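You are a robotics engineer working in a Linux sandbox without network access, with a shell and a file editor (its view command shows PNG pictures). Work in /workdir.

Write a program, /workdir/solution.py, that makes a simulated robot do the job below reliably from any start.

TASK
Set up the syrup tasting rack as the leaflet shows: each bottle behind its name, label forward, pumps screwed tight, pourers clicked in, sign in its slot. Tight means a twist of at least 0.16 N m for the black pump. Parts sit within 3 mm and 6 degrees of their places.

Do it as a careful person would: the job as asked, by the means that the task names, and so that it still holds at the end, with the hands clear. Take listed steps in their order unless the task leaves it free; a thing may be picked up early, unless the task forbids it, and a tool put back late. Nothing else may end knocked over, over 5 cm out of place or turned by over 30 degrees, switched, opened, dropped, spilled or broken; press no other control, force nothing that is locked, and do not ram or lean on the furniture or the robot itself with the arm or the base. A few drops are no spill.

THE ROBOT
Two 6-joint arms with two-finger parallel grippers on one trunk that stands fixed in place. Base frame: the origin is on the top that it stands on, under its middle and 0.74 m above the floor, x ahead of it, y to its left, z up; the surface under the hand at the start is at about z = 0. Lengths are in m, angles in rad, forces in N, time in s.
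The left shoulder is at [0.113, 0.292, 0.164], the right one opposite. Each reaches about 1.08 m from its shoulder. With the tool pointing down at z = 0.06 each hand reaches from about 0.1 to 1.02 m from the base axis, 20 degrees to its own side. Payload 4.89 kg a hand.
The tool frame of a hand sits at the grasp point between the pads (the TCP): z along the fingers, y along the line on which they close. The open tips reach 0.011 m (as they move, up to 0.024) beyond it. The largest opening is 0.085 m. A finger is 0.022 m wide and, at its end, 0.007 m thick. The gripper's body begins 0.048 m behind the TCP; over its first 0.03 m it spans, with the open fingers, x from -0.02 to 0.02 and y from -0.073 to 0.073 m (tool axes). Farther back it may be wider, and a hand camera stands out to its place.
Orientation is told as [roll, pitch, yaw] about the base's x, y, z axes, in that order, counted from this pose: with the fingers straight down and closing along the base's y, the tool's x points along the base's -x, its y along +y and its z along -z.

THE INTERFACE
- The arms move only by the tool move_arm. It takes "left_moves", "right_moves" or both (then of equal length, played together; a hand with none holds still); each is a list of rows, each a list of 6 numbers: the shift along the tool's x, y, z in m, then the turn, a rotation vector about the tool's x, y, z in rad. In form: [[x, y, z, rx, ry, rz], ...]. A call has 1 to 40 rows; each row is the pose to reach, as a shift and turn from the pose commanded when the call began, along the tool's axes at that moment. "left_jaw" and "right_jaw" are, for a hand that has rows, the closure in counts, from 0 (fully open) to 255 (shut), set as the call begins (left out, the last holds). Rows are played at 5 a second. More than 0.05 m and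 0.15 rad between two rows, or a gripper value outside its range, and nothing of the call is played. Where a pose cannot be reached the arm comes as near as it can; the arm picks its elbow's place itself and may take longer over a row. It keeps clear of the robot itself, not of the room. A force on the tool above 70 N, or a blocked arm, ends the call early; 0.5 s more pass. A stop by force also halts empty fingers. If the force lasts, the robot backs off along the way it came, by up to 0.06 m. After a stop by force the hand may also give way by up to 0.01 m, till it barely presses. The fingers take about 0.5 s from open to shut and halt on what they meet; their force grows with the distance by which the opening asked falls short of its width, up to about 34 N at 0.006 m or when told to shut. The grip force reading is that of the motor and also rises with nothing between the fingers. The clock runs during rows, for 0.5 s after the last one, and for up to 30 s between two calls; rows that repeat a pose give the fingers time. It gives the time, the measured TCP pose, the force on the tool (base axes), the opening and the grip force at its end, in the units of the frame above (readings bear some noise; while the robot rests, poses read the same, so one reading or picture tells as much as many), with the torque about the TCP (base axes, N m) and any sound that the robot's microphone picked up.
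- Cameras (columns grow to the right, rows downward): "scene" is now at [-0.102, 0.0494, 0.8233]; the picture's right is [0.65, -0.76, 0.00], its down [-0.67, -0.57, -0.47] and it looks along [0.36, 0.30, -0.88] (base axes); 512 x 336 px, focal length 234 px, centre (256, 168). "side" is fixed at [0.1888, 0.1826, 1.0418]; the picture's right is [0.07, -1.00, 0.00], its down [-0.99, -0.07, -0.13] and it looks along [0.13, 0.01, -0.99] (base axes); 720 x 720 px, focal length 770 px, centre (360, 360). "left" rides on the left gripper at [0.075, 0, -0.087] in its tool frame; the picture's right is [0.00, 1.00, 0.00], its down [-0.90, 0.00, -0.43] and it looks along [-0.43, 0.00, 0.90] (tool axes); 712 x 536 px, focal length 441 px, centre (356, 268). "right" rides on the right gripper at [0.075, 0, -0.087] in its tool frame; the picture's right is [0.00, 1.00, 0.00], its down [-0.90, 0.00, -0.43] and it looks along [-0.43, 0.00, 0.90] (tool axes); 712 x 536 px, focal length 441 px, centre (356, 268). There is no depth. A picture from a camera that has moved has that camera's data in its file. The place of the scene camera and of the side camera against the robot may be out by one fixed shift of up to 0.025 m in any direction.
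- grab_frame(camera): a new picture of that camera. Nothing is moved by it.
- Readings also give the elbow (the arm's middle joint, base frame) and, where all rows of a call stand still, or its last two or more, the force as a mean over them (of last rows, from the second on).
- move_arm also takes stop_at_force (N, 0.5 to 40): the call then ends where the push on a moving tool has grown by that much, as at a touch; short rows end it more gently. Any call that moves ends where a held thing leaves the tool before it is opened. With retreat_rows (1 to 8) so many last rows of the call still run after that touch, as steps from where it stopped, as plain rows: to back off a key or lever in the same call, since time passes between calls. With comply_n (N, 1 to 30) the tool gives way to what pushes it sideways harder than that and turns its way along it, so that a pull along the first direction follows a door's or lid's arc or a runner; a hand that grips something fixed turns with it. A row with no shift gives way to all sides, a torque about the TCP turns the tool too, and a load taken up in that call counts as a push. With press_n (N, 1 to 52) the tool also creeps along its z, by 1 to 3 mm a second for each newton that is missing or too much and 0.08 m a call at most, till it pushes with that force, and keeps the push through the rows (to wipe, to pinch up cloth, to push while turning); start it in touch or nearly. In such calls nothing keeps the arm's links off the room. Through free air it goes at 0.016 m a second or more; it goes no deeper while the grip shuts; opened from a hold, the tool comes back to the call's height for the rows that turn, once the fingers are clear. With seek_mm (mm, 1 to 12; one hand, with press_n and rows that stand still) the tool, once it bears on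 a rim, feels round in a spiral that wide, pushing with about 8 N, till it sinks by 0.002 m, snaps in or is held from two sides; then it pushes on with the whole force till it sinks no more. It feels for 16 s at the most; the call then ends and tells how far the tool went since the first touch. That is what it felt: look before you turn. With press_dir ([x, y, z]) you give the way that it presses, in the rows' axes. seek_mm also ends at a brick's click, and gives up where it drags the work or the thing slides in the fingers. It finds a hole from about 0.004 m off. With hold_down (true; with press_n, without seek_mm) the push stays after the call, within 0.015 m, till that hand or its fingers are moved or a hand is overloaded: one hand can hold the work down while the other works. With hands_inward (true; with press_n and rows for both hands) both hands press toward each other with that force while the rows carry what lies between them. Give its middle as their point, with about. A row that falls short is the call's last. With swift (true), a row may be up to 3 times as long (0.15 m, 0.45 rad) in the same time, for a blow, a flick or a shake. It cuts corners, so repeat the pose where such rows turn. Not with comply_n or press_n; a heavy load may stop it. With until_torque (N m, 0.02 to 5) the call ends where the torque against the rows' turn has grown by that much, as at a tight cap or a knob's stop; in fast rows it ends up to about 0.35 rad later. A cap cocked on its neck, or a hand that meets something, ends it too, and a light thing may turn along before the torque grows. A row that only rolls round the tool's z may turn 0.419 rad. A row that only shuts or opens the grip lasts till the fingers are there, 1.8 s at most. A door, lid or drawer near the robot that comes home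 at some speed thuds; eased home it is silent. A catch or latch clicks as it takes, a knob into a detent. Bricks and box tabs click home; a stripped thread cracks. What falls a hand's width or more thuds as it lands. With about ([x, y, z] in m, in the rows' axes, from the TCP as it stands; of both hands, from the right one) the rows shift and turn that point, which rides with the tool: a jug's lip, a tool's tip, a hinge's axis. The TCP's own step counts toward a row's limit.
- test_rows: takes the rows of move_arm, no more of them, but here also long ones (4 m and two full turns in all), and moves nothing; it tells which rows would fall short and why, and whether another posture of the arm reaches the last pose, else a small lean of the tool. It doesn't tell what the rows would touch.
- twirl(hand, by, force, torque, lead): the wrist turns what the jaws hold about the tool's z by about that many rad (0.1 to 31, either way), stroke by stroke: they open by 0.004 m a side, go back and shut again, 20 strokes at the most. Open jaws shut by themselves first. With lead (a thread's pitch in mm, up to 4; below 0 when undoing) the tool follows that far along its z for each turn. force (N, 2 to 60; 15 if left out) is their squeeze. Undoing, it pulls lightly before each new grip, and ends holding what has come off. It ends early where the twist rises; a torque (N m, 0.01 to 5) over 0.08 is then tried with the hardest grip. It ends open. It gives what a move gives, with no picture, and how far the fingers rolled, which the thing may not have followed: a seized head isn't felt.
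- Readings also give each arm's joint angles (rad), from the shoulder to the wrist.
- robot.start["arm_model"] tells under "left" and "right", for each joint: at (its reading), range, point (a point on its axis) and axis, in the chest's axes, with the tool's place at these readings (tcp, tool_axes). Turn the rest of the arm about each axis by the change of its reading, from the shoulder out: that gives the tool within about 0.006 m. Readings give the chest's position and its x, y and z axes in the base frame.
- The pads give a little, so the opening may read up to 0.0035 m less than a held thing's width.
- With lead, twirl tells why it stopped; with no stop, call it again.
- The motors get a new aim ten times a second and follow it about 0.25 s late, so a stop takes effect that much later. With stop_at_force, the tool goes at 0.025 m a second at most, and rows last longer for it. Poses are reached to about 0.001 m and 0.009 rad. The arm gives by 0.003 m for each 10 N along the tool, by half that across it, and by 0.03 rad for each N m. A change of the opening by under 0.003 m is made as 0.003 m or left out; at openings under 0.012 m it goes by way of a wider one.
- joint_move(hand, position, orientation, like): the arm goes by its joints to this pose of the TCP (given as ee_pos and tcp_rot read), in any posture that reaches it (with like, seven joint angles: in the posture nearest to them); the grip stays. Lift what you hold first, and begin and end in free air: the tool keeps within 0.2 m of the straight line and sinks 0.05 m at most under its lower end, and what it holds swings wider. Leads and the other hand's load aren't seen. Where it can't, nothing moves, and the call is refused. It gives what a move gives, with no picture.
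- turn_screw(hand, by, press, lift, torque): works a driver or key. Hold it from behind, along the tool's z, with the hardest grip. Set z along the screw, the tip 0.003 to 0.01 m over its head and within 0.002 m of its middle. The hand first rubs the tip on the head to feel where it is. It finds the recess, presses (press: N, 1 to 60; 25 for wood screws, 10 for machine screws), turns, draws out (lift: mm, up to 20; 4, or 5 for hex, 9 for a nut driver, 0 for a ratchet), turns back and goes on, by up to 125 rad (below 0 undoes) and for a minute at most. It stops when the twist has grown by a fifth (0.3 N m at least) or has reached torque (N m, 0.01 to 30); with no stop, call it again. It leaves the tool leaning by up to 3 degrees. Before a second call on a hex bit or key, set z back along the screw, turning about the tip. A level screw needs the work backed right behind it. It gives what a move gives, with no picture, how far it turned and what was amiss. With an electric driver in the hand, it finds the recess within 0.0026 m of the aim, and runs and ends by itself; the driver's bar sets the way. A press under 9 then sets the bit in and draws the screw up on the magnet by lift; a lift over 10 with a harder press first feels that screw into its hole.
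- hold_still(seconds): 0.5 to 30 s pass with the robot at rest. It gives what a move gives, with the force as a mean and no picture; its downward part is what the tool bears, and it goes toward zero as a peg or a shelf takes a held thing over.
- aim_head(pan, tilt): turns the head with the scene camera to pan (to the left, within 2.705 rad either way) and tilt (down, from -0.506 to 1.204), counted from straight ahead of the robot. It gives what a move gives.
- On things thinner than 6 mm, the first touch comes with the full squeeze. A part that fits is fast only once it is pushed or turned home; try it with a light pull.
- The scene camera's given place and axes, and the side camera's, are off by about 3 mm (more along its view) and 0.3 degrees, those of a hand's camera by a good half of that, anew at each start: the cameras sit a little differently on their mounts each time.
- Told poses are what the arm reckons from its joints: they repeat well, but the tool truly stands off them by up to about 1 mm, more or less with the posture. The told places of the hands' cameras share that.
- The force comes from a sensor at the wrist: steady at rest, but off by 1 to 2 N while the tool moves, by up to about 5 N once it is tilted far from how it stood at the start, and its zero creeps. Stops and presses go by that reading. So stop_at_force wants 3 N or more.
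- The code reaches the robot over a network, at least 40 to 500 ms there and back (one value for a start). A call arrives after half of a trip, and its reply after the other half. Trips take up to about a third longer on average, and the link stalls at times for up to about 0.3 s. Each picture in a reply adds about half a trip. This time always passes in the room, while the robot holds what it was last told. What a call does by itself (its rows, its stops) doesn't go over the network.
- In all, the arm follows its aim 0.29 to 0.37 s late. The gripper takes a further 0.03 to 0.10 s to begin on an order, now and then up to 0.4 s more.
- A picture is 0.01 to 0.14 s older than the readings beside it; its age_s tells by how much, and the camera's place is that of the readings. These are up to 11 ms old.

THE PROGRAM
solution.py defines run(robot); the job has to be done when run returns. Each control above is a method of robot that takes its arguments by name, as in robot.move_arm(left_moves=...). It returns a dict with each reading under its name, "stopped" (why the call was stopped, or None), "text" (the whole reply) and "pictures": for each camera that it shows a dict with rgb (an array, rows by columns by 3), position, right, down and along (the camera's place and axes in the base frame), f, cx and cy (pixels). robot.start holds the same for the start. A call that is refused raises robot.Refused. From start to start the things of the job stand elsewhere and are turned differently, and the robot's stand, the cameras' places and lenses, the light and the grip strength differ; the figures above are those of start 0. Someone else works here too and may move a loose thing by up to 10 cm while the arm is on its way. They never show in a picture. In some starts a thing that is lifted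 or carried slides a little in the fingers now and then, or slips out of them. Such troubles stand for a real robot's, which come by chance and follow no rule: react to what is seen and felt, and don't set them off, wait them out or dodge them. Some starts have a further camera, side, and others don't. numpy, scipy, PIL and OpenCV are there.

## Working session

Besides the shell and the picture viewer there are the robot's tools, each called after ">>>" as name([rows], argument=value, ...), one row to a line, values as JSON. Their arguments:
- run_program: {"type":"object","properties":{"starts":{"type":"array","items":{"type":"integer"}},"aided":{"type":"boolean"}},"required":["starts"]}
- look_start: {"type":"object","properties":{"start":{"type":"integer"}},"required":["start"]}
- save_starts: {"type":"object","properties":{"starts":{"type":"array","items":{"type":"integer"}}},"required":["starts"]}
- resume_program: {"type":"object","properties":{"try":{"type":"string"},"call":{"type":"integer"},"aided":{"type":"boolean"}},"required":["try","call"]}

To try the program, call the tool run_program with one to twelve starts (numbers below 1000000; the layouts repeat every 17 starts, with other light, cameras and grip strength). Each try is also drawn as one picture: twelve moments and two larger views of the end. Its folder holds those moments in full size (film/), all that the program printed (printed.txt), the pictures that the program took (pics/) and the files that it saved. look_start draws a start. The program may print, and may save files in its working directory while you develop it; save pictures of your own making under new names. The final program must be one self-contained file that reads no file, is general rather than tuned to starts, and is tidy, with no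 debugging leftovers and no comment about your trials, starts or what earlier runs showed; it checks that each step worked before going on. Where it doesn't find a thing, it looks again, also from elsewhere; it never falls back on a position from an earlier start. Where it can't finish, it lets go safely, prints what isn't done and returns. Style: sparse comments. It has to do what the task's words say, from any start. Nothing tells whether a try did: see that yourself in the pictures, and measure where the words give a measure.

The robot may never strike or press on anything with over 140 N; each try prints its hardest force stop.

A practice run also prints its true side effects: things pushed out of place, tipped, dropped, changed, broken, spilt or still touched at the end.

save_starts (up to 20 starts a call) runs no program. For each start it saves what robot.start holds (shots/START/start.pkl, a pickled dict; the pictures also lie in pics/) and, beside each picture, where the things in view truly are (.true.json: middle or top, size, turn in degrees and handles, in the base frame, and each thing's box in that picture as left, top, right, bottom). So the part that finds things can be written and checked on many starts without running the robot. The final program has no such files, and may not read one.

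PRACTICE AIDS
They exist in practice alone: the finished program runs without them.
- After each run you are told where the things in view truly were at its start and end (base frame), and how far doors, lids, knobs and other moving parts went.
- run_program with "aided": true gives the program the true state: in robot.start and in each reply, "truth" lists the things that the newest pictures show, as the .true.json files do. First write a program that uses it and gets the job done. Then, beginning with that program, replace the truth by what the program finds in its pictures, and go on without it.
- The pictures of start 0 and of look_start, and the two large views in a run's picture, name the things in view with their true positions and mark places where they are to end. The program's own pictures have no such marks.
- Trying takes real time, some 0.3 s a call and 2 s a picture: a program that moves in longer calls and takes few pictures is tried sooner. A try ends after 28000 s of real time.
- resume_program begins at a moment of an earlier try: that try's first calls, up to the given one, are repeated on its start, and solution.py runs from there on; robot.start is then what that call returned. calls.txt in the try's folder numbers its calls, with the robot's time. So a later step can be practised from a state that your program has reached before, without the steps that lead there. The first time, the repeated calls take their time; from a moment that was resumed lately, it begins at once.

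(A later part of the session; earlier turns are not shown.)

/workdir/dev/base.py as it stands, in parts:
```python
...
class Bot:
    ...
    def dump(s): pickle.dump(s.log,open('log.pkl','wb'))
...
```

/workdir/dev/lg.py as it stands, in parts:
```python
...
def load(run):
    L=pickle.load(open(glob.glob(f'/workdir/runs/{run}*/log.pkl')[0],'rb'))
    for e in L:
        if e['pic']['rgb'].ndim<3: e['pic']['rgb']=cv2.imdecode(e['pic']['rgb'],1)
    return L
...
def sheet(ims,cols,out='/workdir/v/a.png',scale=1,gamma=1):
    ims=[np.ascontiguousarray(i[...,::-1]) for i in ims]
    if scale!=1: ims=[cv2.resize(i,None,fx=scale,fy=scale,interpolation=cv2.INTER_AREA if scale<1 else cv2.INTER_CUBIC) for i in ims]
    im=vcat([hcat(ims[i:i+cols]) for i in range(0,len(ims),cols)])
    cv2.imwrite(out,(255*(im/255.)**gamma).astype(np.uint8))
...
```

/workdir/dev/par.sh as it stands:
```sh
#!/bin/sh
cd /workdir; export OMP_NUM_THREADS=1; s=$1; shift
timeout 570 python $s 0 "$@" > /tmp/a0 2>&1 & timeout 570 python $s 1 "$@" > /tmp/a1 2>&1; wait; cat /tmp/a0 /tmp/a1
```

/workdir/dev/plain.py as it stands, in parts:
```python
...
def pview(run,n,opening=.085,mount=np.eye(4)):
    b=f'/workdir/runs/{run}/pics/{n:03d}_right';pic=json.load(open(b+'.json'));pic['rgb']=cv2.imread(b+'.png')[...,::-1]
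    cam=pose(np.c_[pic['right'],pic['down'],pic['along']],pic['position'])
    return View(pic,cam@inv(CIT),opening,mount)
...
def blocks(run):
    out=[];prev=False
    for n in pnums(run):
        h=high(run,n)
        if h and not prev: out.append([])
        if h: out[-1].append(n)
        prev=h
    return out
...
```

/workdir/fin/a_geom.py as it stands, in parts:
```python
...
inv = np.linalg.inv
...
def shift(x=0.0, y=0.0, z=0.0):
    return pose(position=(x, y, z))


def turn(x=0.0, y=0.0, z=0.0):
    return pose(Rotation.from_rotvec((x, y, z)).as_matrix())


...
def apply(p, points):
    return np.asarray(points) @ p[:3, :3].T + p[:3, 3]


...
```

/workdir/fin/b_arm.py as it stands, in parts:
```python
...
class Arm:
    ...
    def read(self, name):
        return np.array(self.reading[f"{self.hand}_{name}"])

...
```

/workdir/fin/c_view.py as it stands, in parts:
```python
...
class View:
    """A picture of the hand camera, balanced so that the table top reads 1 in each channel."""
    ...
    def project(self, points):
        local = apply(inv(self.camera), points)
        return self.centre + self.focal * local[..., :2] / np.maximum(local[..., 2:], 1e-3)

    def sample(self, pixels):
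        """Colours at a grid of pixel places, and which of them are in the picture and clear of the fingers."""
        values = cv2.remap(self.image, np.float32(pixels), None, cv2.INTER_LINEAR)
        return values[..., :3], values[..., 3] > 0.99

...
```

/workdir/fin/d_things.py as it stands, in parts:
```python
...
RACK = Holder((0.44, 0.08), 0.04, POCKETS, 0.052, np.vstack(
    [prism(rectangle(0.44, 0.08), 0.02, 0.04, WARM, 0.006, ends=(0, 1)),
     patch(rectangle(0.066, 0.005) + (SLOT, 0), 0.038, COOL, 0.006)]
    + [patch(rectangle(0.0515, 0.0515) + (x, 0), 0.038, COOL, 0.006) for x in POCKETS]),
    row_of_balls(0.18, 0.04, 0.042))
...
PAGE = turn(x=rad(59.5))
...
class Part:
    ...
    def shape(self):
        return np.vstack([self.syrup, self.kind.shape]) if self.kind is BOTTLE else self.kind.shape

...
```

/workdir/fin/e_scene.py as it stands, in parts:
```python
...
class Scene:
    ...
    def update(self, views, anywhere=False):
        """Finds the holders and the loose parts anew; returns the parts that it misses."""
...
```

>>> run_program(starts=[230,231,232,233,234,235,236,237,238,239,240,241])

```text
start 230: the program ran to its end; ended at 872 s after 474 calls; force stops 0; side effects: none; picture: runs/042_start230/film.png
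truly, at the start (base frame, m): tasting rack middle [0.218, 0.285, 0.02], turned -148.0 degrees; rose sample bottle middle [0.432, 0.271, 0.056], turned -135.0 degrees; mint sample bottle middle [0.423, 0.101, 0.056], turned 165.0 degrees; mango sample bottle middle [0.358, 0.188, 0.056], turned -135.0 degrees; blueberry sample bottle middle [0.48, 0.336, 0.056], turned -124.0 degrees; caramel sample bottle middle [0.515, 0.162, 0.056], turned -126.0 degrees; tasting sign middle [0.19, 0.043, 0.061], turned -129.0 degrees; black pump middle [0.293, 0.008, 0.084], turned 54.0 degrees; black pump middle [0.254, -0.048, 0.084], turned 54.0 degrees; black pump middle [0.214, -0.103, 0.084], turned 54.0 degrees; steel pourer middle [0.297, 0.152, 0.045], turned -134.0 degrees; steel pourer middle [0.251, 0.105, 0.045], turned -134.0 degrees; leaflet middle [0.605, -0.001, 0.133], turned -125.0 degrees; pump stand middle [0.242, -0.039, 0.052], turned -36.0 degrees; pourer block middle [0.275, 0.127, 0.013], turned -134.0 degrees; sign rest middle [0.19, 0.043, 0.013], turned -129.0 degrees
truly, at the end (base frame, m): tasting rack middle [0.218, 0.285, 0.02], turned -148.0 degrees; rose sample bottle middle [0.37, 0.381, 0.066], turned -148.0 degrees; mint sample bottle middle [0.31, 0.343, 0.066], turned -148.0 degrees; mango sample bottle middle [0.249, 0.304, 0.066], turned -148.0 degrees; blueberry sample bottle middle [0.187, 0.266, 0.066], turned -148.0 degrees; caramel sample bottle middle [0.128, 0.227, 0.066], turned -148.0 degrees; tasting sign middle [0.063, 0.187, 0.065], turned -148.0 degrees; black pump middle [0.12, 0.239, 0.086], turned -149.0 degrees; black pump middle [0.241, 0.315, 0.086], turned -147.0 degrees; black pump middle [0.363, 0.393, 0.086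], turned -148.0 degrees; steel pourer middle [0.186, 0.267, 0.142], turned -147.0 degrees; steel pourer middle [0.309, 0.344, 0.142], turned -149.0 degrees; pourer block middle [0.275, 0.127, 0.013], turned -134.0 degrees; sign rest middle [0.19, 0.043, 0.013], turned -129.0 degrees; pump stand middle [0.242, -0.039, 0.052], turned -36.0 degrees; leaflet middle [0.605, -0.001, 0.133], turned -125.0 degrees
The rack is set up.

start 231: the program ran to its end; ended at 827 s after 464 calls; force stops 0; side effects: none; picture: runs/042_start231/film.png
truly, at the start (base frame, m): tasting rack middle [0.22, 0.274, 0.02], turned -145.0 degrees; rose sample bottle middle [0.397, 0.267, 0.056], turned -129.0 degrees; mint sample bottle middle [0.457, 0.168, 0.056], turned 69.0 degrees; mango sample bottle middle [0.347, 0.215, 0.056], turned -130.0 degrees; blueberry sample bottle middle [0.473, 0.329, 0.056], turned -145.0 degrees; caramel sample bottle middle [0.557, 0.198, 0.056], turned -141.0 degrees; tasting sign middle [0.147, -0.014, 0.061], turned -138.0 degrees; black pump middle [0.39, 0.096, 0.084], turned 68.0 degrees; black pump middle [0.364, 0.033, 0.084], turned 68.0 degrees; black pump middle [0.339, -0.03, 0.084], turned 68.0 degrees; steel pourer middle [0.3, 0.143, 0.045], turned -135.0 degrees; steel pourer middle [0.253, 0.096, 0.045], turned -135.0 degrees; pump stand middle [0.351, 0.038, 0.052], turned -22.0 degrees; leaflet middle [0.588, -0.062, 0.133], turned -133.0 degrees; pourer block middle [0.277, 0.118, 0.013], turned -135.0 degrees; sign rest middle [0.147, -0.014, 0.013], turned -138.0 degrees
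truly, at the end (base frame, m): tasting rack middle [0.22, 0.274, 0.02], turned -145.0 degrees; rose sample bottle middle [0.368, 0.376, 0.066], turned -146.0 degrees; mint sample bottle middle [0.309, 0.336, 0.066], turned -145.0 degrees; mango sample bottle middle [0.25, 0.295, 0.066], turned -146.0 degrees; blueberry sample bottle middle [0.191, 0.254, 0.066], turned -146.0 degrees; caramel sample bottle middle [0.132, 0.212, 0.066], turned -146.0 degrees; tasting sign middle [0.07, 0.17, 0.065], turned -145.0 degrees; black pump middle [0.124, 0.224, 0.086], turned -146.0 degrees; black pump middle [0.242, 0.306, 0.086], turned -145.0 degrees; black pump middle [0.36, 0.388, 0.086], turned -145.0 degrees; steel pourer middle [0.19, 0.255, 0.142], turned -145.0 degrees; steel pourer middle [0.308, 0.337, 0.142], turned -145.0 degrees; pourer block middle [0.277, 0.118, 0.013], turned -135.0 degrees; pump stand middle [0.351, 0.038, 0.052], turned -22.0 degrees; sign rest middle [0.147, -0.013, 0.013], turned -137.0 degrees; leaflet middle [0.588, -0.062, 0.133], turned -133.0 degrees
The rack is set up.

start 232: the program ran to its end; ended at 914 s after 512 calls; force stops 0; side effects: none; picture: runs/042_start232/film.png
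truly, at the start (base frame, m): tasting rack middle [0.2, 0.231, 0.02], turned -139.0 degrees; rose sample bottle middle [0.426, 0.267, 0.056], turned -120.0 degrees; mint sample bottle middle [0.467, 0.165, 0.056], turned 177.0 degrees; mango sample bottle middle [0.367, 0.205, 0.056], turned -143.0 degrees; blueberry sample bottle middle [0.449, 0.442, 0.056], turned -112.0 degrees; caramel sample bottle middle [0.507, 0.237, 0.056], turned -125.0 degrees; tasting sign middle [0.161, 0.001, 0.061], turned -135.0 degrees; black pump middle [0.326, 0.007, 0.084], turned 42.0 degrees; black pump middle [0.275, -0.038, 0.084], turned 42.0 degrees; black pump middle [0.225, -0.083, 0.084], turned 42.0 degrees; steel pourer middle [0.289, 0.155, 0.045], turned -137.0 degrees; steel pourer middle [0.24, 0.11, 0.045], turned -137.0 degrees; leaflet middle [0.572, 0.016, 0.133], turned -139.0 degrees; pump stand middle [0.266, -0.027, 0.052], turned -48.0 degrees; pourer block middle [0.266, 0.132, 0.013], turned -137.0 degrees; sign rest middle [0.161, 0.001, 0.013], turned -135.0 degrees
truly, at the end (base frame, m): tasting rack middle [0.2, 0.231, 0.02], turned -140.0 degrees; rose sample bottle middle [0.337, 0.348, 0.066], turned -140.0 degrees; mint sample bottle middle [0.282, 0.302, 0.066], turned -140.0 degrees; mango sample bottle middle [0.227, 0.254, 0.066], turned -140.0 degrees; blueberry sample bottle middle [0.172, 0.207, 0.066], turned -140.0 degrees; caramel sample bottle middle [0.118, 0.16, 0.066], turned -141.0 degrees; tasting sign middle [0.061, 0.112, 0.065], turned -140.0 degrees; black pump middle [0.109, 0.171, 0.086], turned -140.0 degrees; black pump middle [0.218, 0.264, 0.086], turned -139.0 degrees; black pump middle [0.328, 0.358, 0.086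], turned -140.0 degrees; steel pourer middle [0.171, 0.209, 0.142], turned -139.0 degrees; steel pourer middle [0.281, 0.303, 0.142], turned -139.0 degrees; pourer block middle [0.265, 0.131, 0.013], turned -137.0 degrees; pump stand middle [0.266, -0.027, 0.052], turned -48.0 degrees; leaflet middle [0.572, 0.016, 0.133], turned -139.0 degrees; sign rest middle [0.161, 0.001, 0.013], turned -135.0 degrees
The rack is set up.

start 233: the program ran to its end; ended at 907 s after 514 calls; force stops 0; side effects: none; picture: runs/042_start233/film.png
truly, at the start (base frame, m): tasting rack middle [0.208, 0.196, 0.02], turned -134.0 degrees; rose sample bottle middle [0.435, 0.274, 0.056], turned 13.0 degrees; mint sample bottle middle [0.489, 0.159, 0.056], turned -123.0 degrees; mango sample bottle middle [0.377, 0.18, 0.056], turned -118.0 degrees; blueberry sample bottle middle [0.409, 0.375, 0.056], turned 118.0 degrees; caramel sample bottle middle [0.53, 0.381, 0.056], turned 88.0 degrees; tasting sign middle [0.191, -0.014, 0.061], turned -142.0 degrees; black pump middle [0.408, 0.065, 0.084], turned 45.0 degrees; black pump middle [0.359, 0.017, 0.084], turned 45.0 degrees; black pump middle [0.311, -0.031, 0.084], turned 45.0 degrees; steel pourer middle [0.321, 0.116, 0.045], turned -143.0 degrees; steel pourer middle [0.268, 0.076, 0.045], turned -143.0 degrees; pump stand middle [0.349, 0.027, 0.052], turned -45.0 degrees; leaflet middle [0.588, -0.017, 0.133], turned -124.0 degrees; pourer block middle [0.295, 0.095, 0.013], turned -143.0 degrees; sign rest middle [0.191, -0.014, 0.013], turned -142.0 degrees
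truly, at the end (base frame, m): tasting rack middle [0.208, 0.196, 0.02], turned -134.0 degrees; rose sample bottle middle [0.332, 0.325, 0.066], turned -134.0 degrees; mint sample bottle middle [0.282, 0.274, 0.066], turned -134.0 degrees; mango sample bottle middle [0.232, 0.221, 0.066], turned -134.0 degrees; blueberry sample bottle middle [0.182, 0.17, 0.066], turned -134.0 degrees; caramel sample bottle middle [0.133, 0.118, 0.066], turned -135.0 degrees; tasting sign middle [0.082, 0.064, 0.065], turned -134.0 degrees; black pump middle [0.123, 0.128, 0.086], turned -135.0 degrees; black pump middle [0.222, 0.231, 0.086], turned -134.0 degrees; black pump middle [0.322, 0.335, 0.086], turned -134.0 degrees; steel pourer middle [0.181, 0.171, 0.142], turned -133.0 degrees; steel pourer middle [0.281, 0.275, 0.142], turned -135.0 degrees; pourer block middle [0.293, 0.093, 0.013], turned -143.0 degrees; pump stand middle [0.349, 0.027, 0.052], turned -45.0 degrees; sign rest middle [0.192, -0.015, 0.013], turned -141.0 degrees; leaflet middle [0.588, -0.017, 0.133], turned -124.0 degrees
The rack is set up.

start 234: the program ran to its end; ended at 912 s after 509 calls; force stops 0; side effects: none; picture: runs/042_start234/film.png
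truly, at the start (base frame, m): tasting rack middle [0.234, 0.283, 0.02], turned -130.0 degrees; rose sample bottle middle [0.408, 0.288, 0.056], turned -130.0 degrees; mint sample bottle middle [0.448, 0.124, 0.056], turned -138.0 degrees; mango sample bottle middle [0.372, 0.215, 0.056], turned -129.0 degrees; blueberry sample bottle middle [0.516, 0.377, 0.056], turned -121.0 degrees; caramel sample bottle middle [0.543, 0.229, 0.056], turned 6.0 degrees; tasting sign middle [0.16, 0.008, 0.061], turned -117.0 degrees; black pump middle [0.377, 0.058, 0.084], turned 55.0 degrees; black pump middle [0.338, 0.002, 0.084], turned 55.0 degrees; black pump middle [0.299, -0.054, 0.084], turned 55.0 degrees; steel pourer middle [0.272, 0.149, 0.045], turned -151.0 degrees; steel pourer middle [0.215, 0.116, 0.045], turned -151.0 degrees; pump stand middle [0.327, 0.01, 0.052], turned -35.0 degrees; leaflet middle [0.72, 0.087, 0.133], turned -137.0 degrees; pourer block middle [0.244, 0.131, 0.013], turned -151.0 degrees
truly, at the end (base frame, m): tasting rack middle [0.234, 0.283, 0.02], turned -130.0 degrees; rose sample bottle middle [0.35, 0.421, 0.066], turned -130.0 degrees; mint sample bottle middle [0.303, 0.365, 0.066], turned -130.0 degrees; mango sample bottle middle [0.257, 0.31, 0.066], turned -131.0 degrees; blueberry sample bottle middle [0.211, 0.255, 0.066], turned -130.0 degrees; caramel sample bottle middle [0.165, 0.2, 0.066], turned -131.0 degrees; tasting sign middle [0.116, 0.142, 0.065], turned -130.0 degrees; black pump middle [0.154, 0.209, 0.086], turned -130.0 degrees; black pump middle [0.246, 0.319, 0.086], turned -130.0 degrees; black pump middle [0.339, 0.43, 0.086], turned -130.0 degrees; steel pourer middle [0.209, 0.256, 0.142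], turned -130.0 degrees; steel pourer middle [0.301, 0.366, 0.142], turned -129.0 degrees; pourer block middle [0.244, 0.131, 0.013], turned -151.0 degrees; pump stand middle [0.327, 0.01, 0.052], turned -35.0 degrees; sign rest middle [0.16, 0.008, 0.013], turned -117.0 degrees
The rack is set up.

start 235: the program ran to its end; ended at 966 s after 472 calls; force stops 0; side effects: none; picture: runs/042_start235/film.png
truly, at the start (base frame, m): tasting rack middle [0.215, 0.267, 0.02], turned -144.0 degrees; rose sample bottle middle [0.411, 0.262, 0.056], turned -120.0 degrees; mint sample bottle middle [0.409, 0.128, 0.056], turned -157.0 degrees; mango sample bottle middle [0.36, 0.21, 0.056], turned -137.0 degrees; blueberry sample bottle middle [0.53, 0.319, 0.056], turned -137.0 degrees; caramel sample bottle middle [0.536, 0.171, 0.056], turned -108.0 degrees; tasting sign middle [0.18, 0.061, 0.061], turned -132.0 degrees; black pump middle [0.369, 0.023, 0.084], turned 59.0 degrees; black pump middle [0.334, -0.035, 0.084], turned 59.0 degrees; black pump middle [0.298, -0.093, 0.084], turned 59.0 degrees; steel pourer middle [0.302, 0.166, 0.045], turned -143.0 degrees; steel pourer middle [0.25, 0.127, 0.045], turned -143.0 degrees; leaflet middle [0.684, 0.097, 0.133], turned -134.0 degrees; pump stand middle [0.321, -0.027, 0.052], turned -31.0 degrees; pourer block middle [0.277, 0.145, 0.013], turned -143.0 degrees
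truly, at the end (base frame, m): tasting rack middle [0.216, 0.267, 0.02], turned -144.0 degrees; rose sample bottle middle [0.362, 0.372, 0.066], turned -145.0 degrees; mint sample bottle middle [0.303, 0.331, 0.066], turned -144.0 degrees; mango sample bottle middle [0.244, 0.288, 0.066], turned -145.0 degrees; blueberry sample bottle middle [0.186, 0.247, 0.066], turned -145.0 degrees; caramel sample bottle middle [0.129, 0.204, 0.066], turned -145.0 degrees; tasting sign middle [0.067, 0.161, 0.065], turned -144.0 degrees; black pump middle [0.12, 0.216, 0.086], turned -145.0 degrees; black pump middle [0.236, 0.3, 0.086], turned -144.0 degrees; black pump middle [0.354, 0.384, 0.086], turned -145.0 degrees; steel pourer middle [0.185, 0.248, 0.142], turned -144.0 degrees; steel pourer middle [0.303, 0.332, 0.142], turned -144.0 degrees; pourer block middle [0.277, 0.146, 0.013], turned -143.0 degrees; pump stand middle [0.321, -0.027, 0.052], turned -31.0 degrees; sign rest middle [0.18, 0.061, 0.013], turned -132.0 degrees; leaflet middle [0.684, 0.097, 0.133], turned -134.0 degrees
The rack is set up.

start 236: the program ran to its end; ended at 769 s after 465 calls; force stops 0; side effects: none; picture: runs/042_start236/film.png
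truly, at the start (base frame, m): tasting rack middle [0.201, 0.232, 0.02], turned -144.0 degrees; rose sample bottle middle [0.421, 0.265, 0.056], turned -148.0 degrees; mint sample bottle middle [0.408, 0.124, 0.056], turned -158.0 degrees; mango sample bottle middle [0.358, 0.212, 0.056], turned -148.0 degrees; blueberry sample bottle middle [0.492, 0.325, 0.056], turned -152.0 degrees; caramel sample bottle middle [0.545, 0.249, 0.056], turned -168.0 degrees; tasting sign middle [0.242, -0.026, 0.061], turned -157.0 degrees; black pump middle [0.479, 0.054, 0.084], turned 44.0 degrees; black pump middle [0.43, 0.007, 0.084], turned 44.0 degrees; black pump middle [0.381, -0.04, 0.084], turned 44.0 degrees; steel pourer middle [0.285, 0.155, 0.045], turned -131.0 degrees; steel pourer middle [0.241, 0.106, 0.045], turned -131.0 degrees; pump stand middle [0.42, 0.017, 0.052], turned -46.0 degrees; leaflet middle [0.663, 0.009, 0.133], turned -136.0 degrees; sign rest middle [0.242, -0.026, 0.013], turned -157.0 degrees; pourer block middle [0.264, 0.13, 0.013], turned -131.0 degrees
truly, at the end (base frame, m): tasting rack middle [0.201, 0.232, 0.02], turned -144.0 degrees; rose sample bottle middle [0.347, 0.338, 0.066], turned -145.0 degrees; mint sample bottle middle [0.289, 0.296, 0.066], turned -144.0 degrees; mango sample bottle middle [0.23, 0.253, 0.066], turned -145.0 degrees; blueberry sample bottle middle [0.172, 0.211, 0.066], turned -144.0 degrees; caramel sample bottle middle [0.114, 0.168, 0.066], turned -145.0 degrees; tasting sign middle [0.054, 0.124, 0.065], turned -144.0 degrees; black pump middle [0.105, 0.179, 0.086], turned -144.0 degrees; black pump middle [0.222, 0.264, 0.086], turned -144.0 degrees; black pump middle [0.338, 0.35, 0.086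], turned -145.0 degrees; steel pourer middle [0.171, 0.213, 0.142], turned -144.0 degrees; steel pourer middle [0.288, 0.298, 0.142], turned -144.0 degrees; pourer block middle [0.264, 0.13, 0.013], turned -131.0 degrees; pump stand middle [0.42, 0.017, 0.052], turned -46.0 degrees; sign rest middle [0.242, -0.026, 0.013], turned -157.0 degrees; leaflet middle [0.663, 0.009, 0.133], turned -136.0 degrees
The rack is set up.

start 237: the program ran to its end; ended at 1092 s after 506 calls; force stops 0; side effects: none; picture: runs/042_start237/film.png
truly, at the start (base frame, m): tasting rack middle [0.19, 0.221, 0.02], turned -124.0 degrees; rose sample bottle middle [0.438, 0.268, 0.056], turned -149.0 degrees; mint sample bottle middle [0.49, 0.142, 0.056], turned -152.0 degrees; mango sample bottle middle [0.379, 0.223, 0.056], turned -46.0 degrees; blueberry sample bottle middle [0.492, 0.384, 0.056], turned -109.0 degrees; caramel sample bottle middle [0.557, 0.208, 0.056], turned -132.0 degrees; tasting sign middle [0.162, -0.016, 0.061], turned -148.0 degrees; black pump middle [0.399, 0.017, 0.084], turned 44.0 degrees; black pump middle [0.35, -0.03, 0.084], turned 44.0 degrees; black pump middle [0.301, -0.078, 0.084], turned 44.0 degrees; steel pourer middle [0.295, 0.141, 0.045], turned -133.0 degrees; steel pourer middle [0.25, 0.093, 0.045], turned -133.0 degrees; leaflet middle [0.62, -0.031, 0.133], turned -135.0 degrees; pump stand middle [0.34, -0.02, 0.052], turned -46.0 degrees; pourer block middle [0.274, 0.116, 0.013], turned -133.0 degrees
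truly, at the end (base frame, m): tasting rack middle [0.19, 0.221, 0.02], turned -124.0 degrees; rose sample bottle middle [0.29, 0.37, 0.066], turned -124.0 degrees; mint sample bottle middle [0.25, 0.311, 0.066], turned -124.0 degrees; mango sample bottle middle [0.209, 0.251, 0.066], turned -125.0 degrees; blueberry sample bottle middle [0.17, 0.191, 0.066], turned -124.0 degrees; caramel sample bottle middle [0.13, 0.13, 0.066], turned -125.0 degrees; tasting sign middle [0.089, 0.068, 0.065], turned -124.0 degrees; black pump middle [0.118, 0.138, 0.086], turned -124.0 degrees; black pump middle [0.198, 0.259, 0.086], turned -125.0 degrees; black pump middle [0.278, 0.378, 0.086], turned -124.0 degrees; steel pourer middle [0.168, 0.192, 0.142], turned -123.0 degrees; steel pourer middle [0.248, 0.312, 0.142], turned -123.0 degrees; pourer block middle [0.272, 0.114, 0.013], turned -133.0 degrees; pump stand middle [0.34, -0.02, 0.052], turned -46.0 degrees; sign rest middle [0.163, -0.017, 0.013], turned -148.0 degrees; leaflet middle [0.62, -0.031, 0.133], turned -135.0 degrees
The rack is set up.

start 238: the program ran to its end; ended at 1072 s after 555 calls; force stops 0; side effects: none; picture: runs/042_start238/film.png
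truly, at the start (base frame, m): tasting rack middle [0.227, 0.233, 0.02], turned -101.0 degrees; rose sample bottle middle [0.357, 0.316, 0.056], turned -80.0 degrees; mint sample bottle middle [0.477, 0.303, 0.056], turned -97.0 degrees; mango sample bottle middle [0.358, 0.238, 0.056], turned -81.0 degrees; blueberry sample bottle middle [0.365, 0.443, 0.056], turned -68.0 degrees; caramel sample bottle middle [0.454, 0.414, 0.056], turned -100.0 degrees; tasting sign middle [0.275, -0.076, 0.061], turned -108.0 degrees; black pump middle [0.518, 0.203, 0.084], turned 77.0 degrees; black pump middle [0.503, 0.136, 0.084], turned 77.0 degrees; black pump middle [0.488, 0.07, 0.084], turned 77.0 degrees; steel pourer middle [0.358, 0.151, 0.045], turned -73.0 degrees; steel pourer middle [0.377, 0.087, 0.045], turned -73.0 degrees; pump stand middle [0.489, 0.14, 0.052], turned -13.0 degrees; pourer block middle [0.369, 0.119, 0.013], turned -73.0 degrees; sign rest middle [0.275, -0.076, 0.013], turned -108.0 degrees; leaflet middle [0.698, 0.268, 0.133], turned -88.0 degrees
truly, at the end (base frame, m): tasting rack middle [0.227, 0.233, 0.02], turned -101.0 degrees; rose sample bottle middle [0.26, 0.41, 0.066], turned -102.0 degrees; mint sample bottle middle [0.247, 0.339, 0.066], turned -101.0 degrees; mango sample bottle middle [0.233, 0.269, 0.066], turned -102.0 degrees; blueberry sample bottle middle [0.22, 0.198, 0.066], turned -101.0 degrees; caramel sample bottle middle [0.207, 0.128, 0.066], turned -102.0 degrees; tasting sign middle [0.193, 0.054, 0.065], turned -101.0 degrees; black pump middle [0.193, 0.131, 0.086], turned -102.0 degrees; black pump middle [0.219, 0.272, 0.086], turned -102.0 degrees; black pump middle [0.246, 0.413, 0.086], turned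 -101.0 degrees; steel pourer middle [0.218, 0.198, 0.142], turned -101.0 degrees; steel pourer middle [0.245, 0.339, 0.142], turned -101.0 degrees; pourer block middle [0.369, 0.12, 0.013], turned -73.0 degrees; pump stand middle [0.489, 0.14, 0.052], turned -13.0 degrees; sign rest middle [0.274, -0.076, 0.013], turned -108.0 degrees; leaflet middle [0.698, 0.268, 0.133], turned -88.0 degrees
The rack is set up.

start 239: the program ran to its end; ended at 840 s after 463 calls; force stops 0; side effects: none; picture: runs/042_start239/film.png
truly, at the start (base frame, m): tasting rack middle [0.211, 0.255, 0.02], turned -135.0 degrees; rose sample bottle middle [0.409, 0.263, 0.056], turned -91.0 degrees; mint sample bottle middle [0.442, 0.114, 0.056], turned -51.0 degrees; mango sample bottle middle [0.338, 0.209, 0.056], turned -126.0 degrees; blueberry sample bottle middle [0.456, 0.36, 0.056], turned -112.0 degrees; caramel sample bottle middle [0.497, 0.229, 0.056], turned -161.0 degrees; tasting sign middle [0.141, -0.005, 0.061], turned -144.0 degrees; black pump middle [0.309, -0.007, 0.084], turned 43.0 degrees; black pump middle [0.258, -0.053, 0.084], turned 43.0 degrees; black pump middle [0.208, -0.099, 0.084], turned 43.0 degrees; steel pourer middle [0.282, 0.137, 0.045], turned -143.0 degrees; steel pourer middle [0.23, 0.098, 0.045], turned -143.0 degrees; pump stand middle [0.249, -0.042, 0.052], turned -47.0 degrees; pourer block middle [0.257, 0.116, 0.013], turned -143.0 degrees; leaflet middle [0.652, 0.078, 0.133], turned -143.0 degrees; sign rest middle [0.141, -0.005, 0.013], turned -144.0 degrees
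truly, at the end (base frame, m): tasting rack middle [0.211, 0.256, 0.02], turned -135.0 degrees; rose sample bottle middle [0.339, 0.383, 0.066], turned -135.0 degrees; mint sample bottle middle [0.287, 0.333, 0.066], turned -134.0 degrees; mango sample bottle middle [0.236, 0.281, 0.066], turned -136.0 degrees; blueberry sample bottle middle [0.186, 0.23, 0.066], turned -135.0 degrees; caramel sample bottle middle [0.136, 0.179, 0.066], turned -135.0 degrees; tasting sign middle [0.083, 0.126, 0.065], turned -135.0 degrees; black pump middle [0.126, 0.189, 0.086], turned -135.0 degrees; black pump middle [0.226, 0.291, 0.086], turned -135.0 degrees; black pump middle [0.328, 0.393, 0.086], turned -135.0 degrees; steel pourer middle [0.184, 0.231, 0.142], turned -135.0 degrees; steel pourer middle [0.286, 0.334, 0.142], turned -135.0 degrees; pourer block middle [0.257, 0.116, 0.013], turned -143.0 degrees; pump stand middle [0.249, -0.042, 0.052], turned -47.0 degrees; leaflet middle [0.652, 0.078, 0.133], turned -143.0 degrees; sign rest middle [0.141, -0.004, 0.013], turned -143.0 degrees
The rack is set up.

start 240: the program ran to its end; ended at 809 s after 466 calls; force stops 0; side effects: none; picture: runs/042_start240/film.png
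truly, at the start (base frame, m): tasting rack middle [0.211, 0.207, 0.02], turned -136.0 degrees; rose sample bottle middle [0.413, 0.25, 0.056], turned -127.0 degrees; mint sample bottle middle [0.463, 0.146, 0.056], turned -122.0 degrees; mango sample bottle middle [0.377, 0.183, 0.056], turned -127.0 degrees; blueberry sample bottle middle [0.464, 0.372, 0.056], turned -88.0 degrees; caramel sample bottle middle [0.522, 0.08, 0.056], turned -141.0 degrees; tasting sign middle [0.169, 0.01, 0.061], turned -134.0 degrees; black pump middle [0.387, 0.045, 0.084], turned 32.0 degrees; black pump middle [0.329, 0.008, 0.084], turned 32.0 degrees; black pump middle [0.272, -0.028, 0.084], turned 32.0 degrees; steel pourer middle [0.277, 0.15, 0.045], turned -128.0 degrees; steel pourer middle [0.236, 0.098, 0.045], turned -128.0 degrees; leaflet middle [0.664, 0.015, 0.133], turned -135.0 degrees; pump stand middle [0.322, 0.02, 0.052], turned -58.0 degrees; pourer block middle [0.258, 0.124, 0.013], turned -128.0 degrees
truly, at the end (base frame, m): tasting rack middle [0.211, 0.207, 0.02], turned -136.0 degrees; rose sample bottle middle [0.34, 0.333, 0.066], turned -136.0 degrees; mint sample bottle middle [0.289, 0.283, 0.066], turned -136.0 degrees; mango sample bottle middle [0.236, 0.232, 0.066], turned -136.0 degrees; blueberry sample bottle middle [0.185, 0.183, 0.066], turned -136.0 degrees; caramel sample bottle middle [0.133, 0.131, 0.066], turned -137.0 degrees; tasting sign middle [0.08, 0.08, 0.065], turned -136.0 degrees; black pump middle [0.123, 0.142, 0.086], turned -137.0 degrees; black pump middle [0.226, 0.242, 0.086], turned -135.0 degrees; black pump middle [0.33, 0.343, 0.086], turned -136.0 degrees; steel pourer middle [0.184, 0.184, 0.142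], turned -137.0 degrees; steel pourer middle [0.287, 0.284, 0.142], turned -135.0 degrees; pourer block middle [0.258, 0.123, 0.013], turned -128.0 degrees; pump stand middle [0.322, 0.02, 0.052], turned -58.0 degrees; sign rest middle [0.169, 0.01, 0.013], turned -134.0 degrees; leaflet middle [0.664, 0.015, 0.133], turned -135.0 degrees
The rack is set up.

start 241: the program ran to its end; ended at 937 s after 469 calls; force stops 0; side effects: none; picture: runs/042_start241/film.png
truly, at the start (base frame, m): tasting rack middle [0.2, 0.259, 0.02], turned -132.0 degrees; rose sample bottle middle [0.42, 0.262, 0.056], turned -152.0 degrees; mint sample bottle middle [0.475, 0.137, 0.056], turned 107.0 degrees; mango sample bottle middle [0.347, 0.225, 0.056], turned -130.0 degrees; blueberry sample bottle middle [0.471, 0.347, 0.056], turned -141.0 degrees; caramel sample bottle middle [0.561, 0.268, 0.056], turned -138.0 degrees; tasting sign middle [0.171, 0.009, 0.061], turned -148.0 degrees; black pump middle [0.413, 0.061, 0.084], turned 42.0 degrees; black pump middle [0.362, 0.016, 0.084], turned 42.0 degrees; black pump middle [0.311, -0.029, 0.084], turned 42.0 degrees; steel pourer middle [0.28, 0.14, 0.045], turned -131.0 degrees; steel pourer middle [0.237, 0.091, 0.045], turned -131.0 degrees; leaflet middle [0.614, 0.005, 0.133], turned -143.0 degrees; pump stand middle [0.353, 0.027, 0.052], turned -48.0 degrees; pourer block middle [0.26, 0.115, 0.013], turned -131.0 degrees; sign rest middle [0.171, 0.009, 0.013], turned -148.0 degrees
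truly, at the end (base frame, m): tasting rack middle [0.2, 0.259, 0.02], turned -132.0 degrees; rose sample bottle middle [0.32, 0.394, 0.066], turned -132.0 degrees; mint sample bottle middle [0.272, 0.341, 0.066], turned -132.0 degrees; mango sample bottle middle [0.224, 0.286, 0.066], turned -133.0 degrees; blueberry sample bottle middle [0.176, 0.233, 0.066], turned -132.0 degrees; caramel sample bottle middle [0.129, 0.179, 0.066], turned -133.0 degrees; tasting sign middle [0.079, 0.124, 0.065], turned -132.0 degrees; black pump middle [0.118, 0.189, 0.086], turned -133.0 degrees; black pump middle [0.214, 0.296, 0.086], turned -132.0 degrees; black pump middle [0.309, 0.403, 0.086], turned -131.0 degrees; steel pourer middle [0.175, 0.234, 0.142], turned -132.0 degrees; steel pourer middle [0.271, 0.342, 0.142], turned -131.0 degrees; pourer block middle [0.26, 0.115, 0.013], turned -131.0 degrees; pump stand middle [0.353, 0.027, 0.052], turned -48.0 degrees; sign rest middle [0.171, 0.009, 0.013], turned -148.0 degrees; leaflet middle [0.614, 0.005, 0.133], turned -143.0 degrees
The rack is set up.
```

```bash
cd /workdir && cp solution.py old/solution_042.py; ls runs/042_start230; head -c 1500 runs/042_start230/calls.txt; for d in runs/042_*; do echo $d $(grep -c "left the tool" $d/calls.txt) $(grep -ci "thud" $d/calls.txt) $(grep -c "snap" $d/calls.txt) $(grep -c "pop" $d/calls.txt) $(grep -ci crack $d/calls.txt) "$(cat $d/printed.txt | tr '\n' '|')"; done
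```

```text
calls.txt
film
film.png
pics
printed.txt
solution.py
1 1.9 s aim_head
2 7.2 s move_arm
3 8.8 s move_arm
4 10.1 s hold_still
5 11.1 s move_arm
6 13.2 s move_arm
7 14.5 s hold_still
8 14.8 s grab_frame
9 17.4 s move_arm
10 18.7 s hold_still
11 19.0 s grab_frame
12 21.6 s move_arm
13 22.9 s hold_still
14 23.1 s grab_frame
15 28.6 s move_arm
16 32.6 s move_arm
17 33.9 s hold_still
18 34.2 s grab_frame
19 36.8 s move_arm
20 38.0 s hold_still
21 38.3 s grab_frame
22 40.9 s move_arm
23 42.2 s hold_still
24 42.5 s grab_frame
25 61.4 s move_arm
26 63.2 s move_arm
27 64.4 s move_arm
28 65.7 s hold_still
29 66.0 s grab_frame
30 70.6 s move_arm
31 71.8 s hold_still
32 72.1 s grab_frame
33 73.7 s move_arm
34 75.6 s move_arm
35 77.2 s move_arm
36 78.9 s move_arm
37 81.4 s move_arm
38 83.0 s move_arm
39 84.3 s hold_still
40 84.6 s grab_frame
41 86.0 s move_arm
42 88.8 s move_arm
43 90.4 s move_arm
44 91.8 s move_arm
45 92.9 s move_arm
46 94.2 s hold_still
47 94.5 s grab_frame
48 96.2 s move_arm
49 98.1 s move_arm
50 99.4 s move_arm
51 100.6 s hold_still
52 100.9 s grab_frame
53 105.5 s move_arm
54 106.8 s hold_still
55 107.0 s grab_frame
56 108.7 s move_arm
57 110.3 s move_arm
58 112.0 s move_arm
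59 113.7 s move_arm
60 115.6 s move_arm
61 117.3 s move_arm
62 118.5 s hold_still
63 118.8 s grab_frame
64 120.2 s move_arm
65 123.0 s move_arm
66 124.6 s move_arm
67 126.0 s move_arm
68 127.1 s move_arm
69 128.3 s hold_still
70 128.6 s grab_frame
71 130.4 s move_arm
72 133.0 s move_arm
73 134.3 s move_arm
74 135.6 s hold_still
75 135.8 s grab_frame
runs/042_start230 0 0 0 0 0 The rack is set up.|
runs/042_start231 0 0 0 0 0 The rack is set up.|
runs/042_start232 0 0 0 0 0 The rack is set up.|
runs/042_start233 0 0 0 0 0 The rack is set up.|
runs/042_start234 0 0 0 0 0 The rack is set up.|
runs/042_start235 0 0 0 0 0 The rack is set up.|
runs/042_start236 0 0 0 0 0 The rack is set up.|
runs/042_start237 0 0 0 0 0 The rack is set up.|
runs/042_start238 0 0 0 0 0 The rack is set up.|
runs/042_start239 0 0 0 0 0 The rack is set up.|
runs/042_start240 0 0 0 0 0 The rack is set up.|
runs/042_start241 0 0 0 0 0 The rack is set up.|
```

View /workdir/runs/042_start238/film.png

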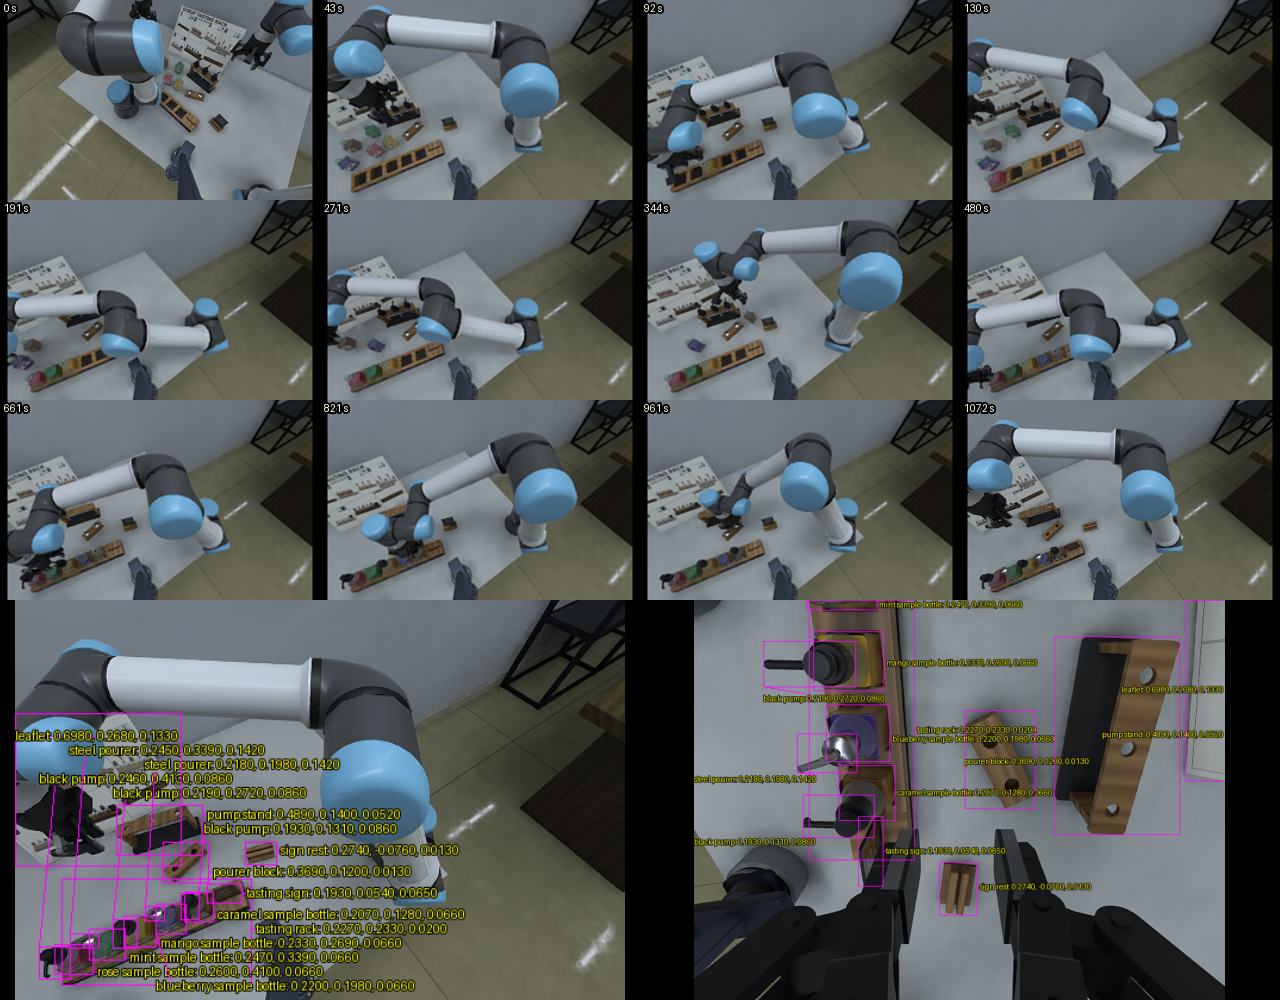

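```bash
cd /workdir && cat dev/plain.py; grep -n "def sheet" -A8 dev/*.py | head -30; ls runs/042_start230/pics | head -8; ls runs/042_start230/pics | wc -l
```

```text
# views from the pics/ of a plain (unwrapped) run
exec(open('/workdir/dev/fz.py').read())
import json,os
CIT=pose(np.c_[(0,1,0),(-.903,0,-.43),(-.43,0,.903)],(.075,0,-.087))
def pnums(run): return sorted(int(os.path.basename(f).split('_')[0]) for f in glob.glob(f'/workdir/runs/{run}/pics/*_right.png'))[1:]
def pview(run,n,opening=.085,mount=np.eye(4)):
    b=f'/workdir/runs/{run}/pics/{n:03d}_right';pic=json.load(open(b+'.json'));pic['rgb']=cv2.imread(b+'.png')[...,::-1]
    cam=pose(np.c_[pic['right'],pic['down'],pic['along']],pic['position'])
    return View(pic,cam@inv(CIT),opening,mount)
def high(run,n): return json.load(open(f'/workdir/runs/{run}/pics/{n:03d}_right.json'))['position'][2]>.4
def blocks(run):
    out=[];prev=False
    for n in pnums(run):
        h=high(run,n)
        if h and not prev: out.append([])
        if h: out[-1].append(n)
        prev=h
    return out
def callof(run):
    C=[int(l.split()[0]) for l in open(f'/workdir/runs/{run}/calls.txt') if 'grab_frame' in l];return dict(zip(pnums(run),C))
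dev/lg.py:11:def sheet(ims,cols,out='/workdir/v/a.png',scale=1,gamma=1):
dev/lg.py-12-    ims=[np.ascontiguousarray(i[...,::-1]) for i in ims]
dev/lg.py-13-    if scale!=1: ims=[cv2.resize(i,None,fx=scale,fy=scale,interpolation=cv2.INTER_AREA if scale<1 else cv2.INTER_CUBIC) for i in ims]
dev/lg.py-14-    im=vcat([hcat(ims[i:i+cols]) for i in range(0,len(ims),cols)])
dev/lg.py-15-    cv2.imwrite(out,(255*(im/255.)**gamma).astype(np.uint8))
dev/lg.py-16-exec(open('/workdir/src/a_geom.py').read()+open('/workdir/src/b_arm.py').read()+open('/workdir/src/c_parts.py').read())
dev/lg.py-17-def truth_pose(t):
dev/lg.py-18-    n=t['name'];c=t['centre'];P=upright(*c,rad(t['yaw']))
dev/lg.py-19-    if 'bottle' in n: return P@shift(z=-0.056)
000_left.json
000_left.png
000_right.json
000_right.png
000_scene.json
000_scene.png
000_side.json
000_side.png
116
```

```bash
cd /workdir && cat > dev/t_names.py <<'E'
exec(open('/workdir/dev/plain.py').read())
ims=[]
for run in [os.path.basename(d) for d in sorted(glob.glob('/workdir/runs/042_*'))][int(sys.argv[1])::2]:
    V_=[pview(run,n) for n in blocks(run)[0]];sc=Scene();sc.update(V_)
    def rect(P,xs,ys,views):
        x,y=np.meshgrid(xs,ys);pts=apply(P,np.dstack([x,y,0*x]));best=None
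        for v in views:
            px=v.project(pts);rgb,free=v.sample(px);front=apply(inv(P),v.camera[:3,3])[2]>0
            a=cv2.contourArea(np.float32(px[[0,0,-1,-1],[0,-1,-1,0]]))*free.mean()**6*front
            if best is None or a>best[0]: best=(a,rgb)
        return (np.clip(best[1]*.8,0,1)**.8*255).astype(np.uint8)
    a=rect(sc.leaflet@PAGE,np.arange(-.21,.21,.001),np.arange(.31,.13,-.001),V_)
    b=rect(sc.holders[RACK]@shift(y=-.04)@turn(x=np.pi/2),np.arange(-.21,.21,.001)[:a.shape[1]],np.arange(.042,0,-.001),V_)
    ims.append(np.vstack([a,b]))
pickle.dump(ims,open(f'/tmp/n{sys.argv[1]}.pkl','wb'))
E
dev/par.sh dev/t_names.py; python - <<'E'
exec(open('/workdir/dev/fz.py').read())
sheet(pickle.load(open('/tmp/n0.pkl','rb'))+pickle.load(open('/tmp/n1.pkl','rb')),3)
E
```

```text
(no output)
```

View /workdir/v/a.png

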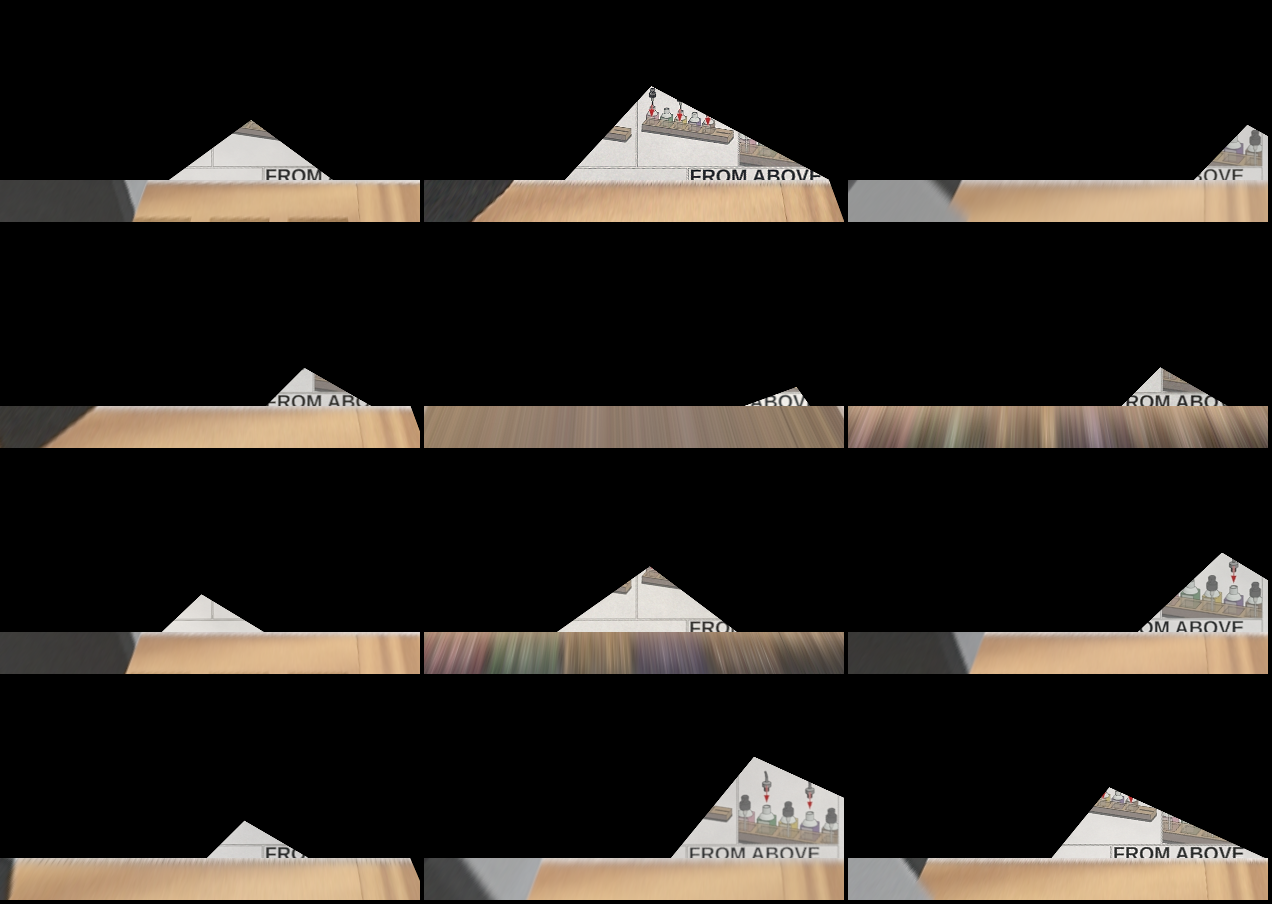

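```bash
cd /workdir && python - <<'E'
s=open('dev/t_names.py').read()
s=s.replace("np.arange(-.21,.21,.001),np.arange(.31,.13,-.001),V_","np.arange(.04,.21,.0004),np.arange(.13,.03,-.0004),V_").replace("**6*front","**2*front")
s=s.replace("np.arange(-.21,.21,.001)[:a.shape[1]],np.arange(.042,0,-.001),V_)","np.linspace(-.22,.22,a.shape[1]),np.arange(.042,0,-.001),[S])")
s=s.replace("    a=rect(","""    b=f'/workdir/runs/{run}/pics/000_scene';pic=json.load(open(b+'.json'));pic['rgb']=cv2.imread(b+'.png')[...,::-1];S=View(pic,shift(0,0,5),0.,np.eye(4));S.image[...,3]=1
    a=rect(""")
open('dev/t_names.py','w').write(s)
E
dev/par.sh dev/t_names.py; python - <<'E'
exec(open('/workdir/dev/fz.py').read())
sheet(pickle.load(open('/tmp/n0.pkl','rb'))+pickle.load(open('/tmp/n1.pkl','rb')),3)
E
```

```text
(no output)
```

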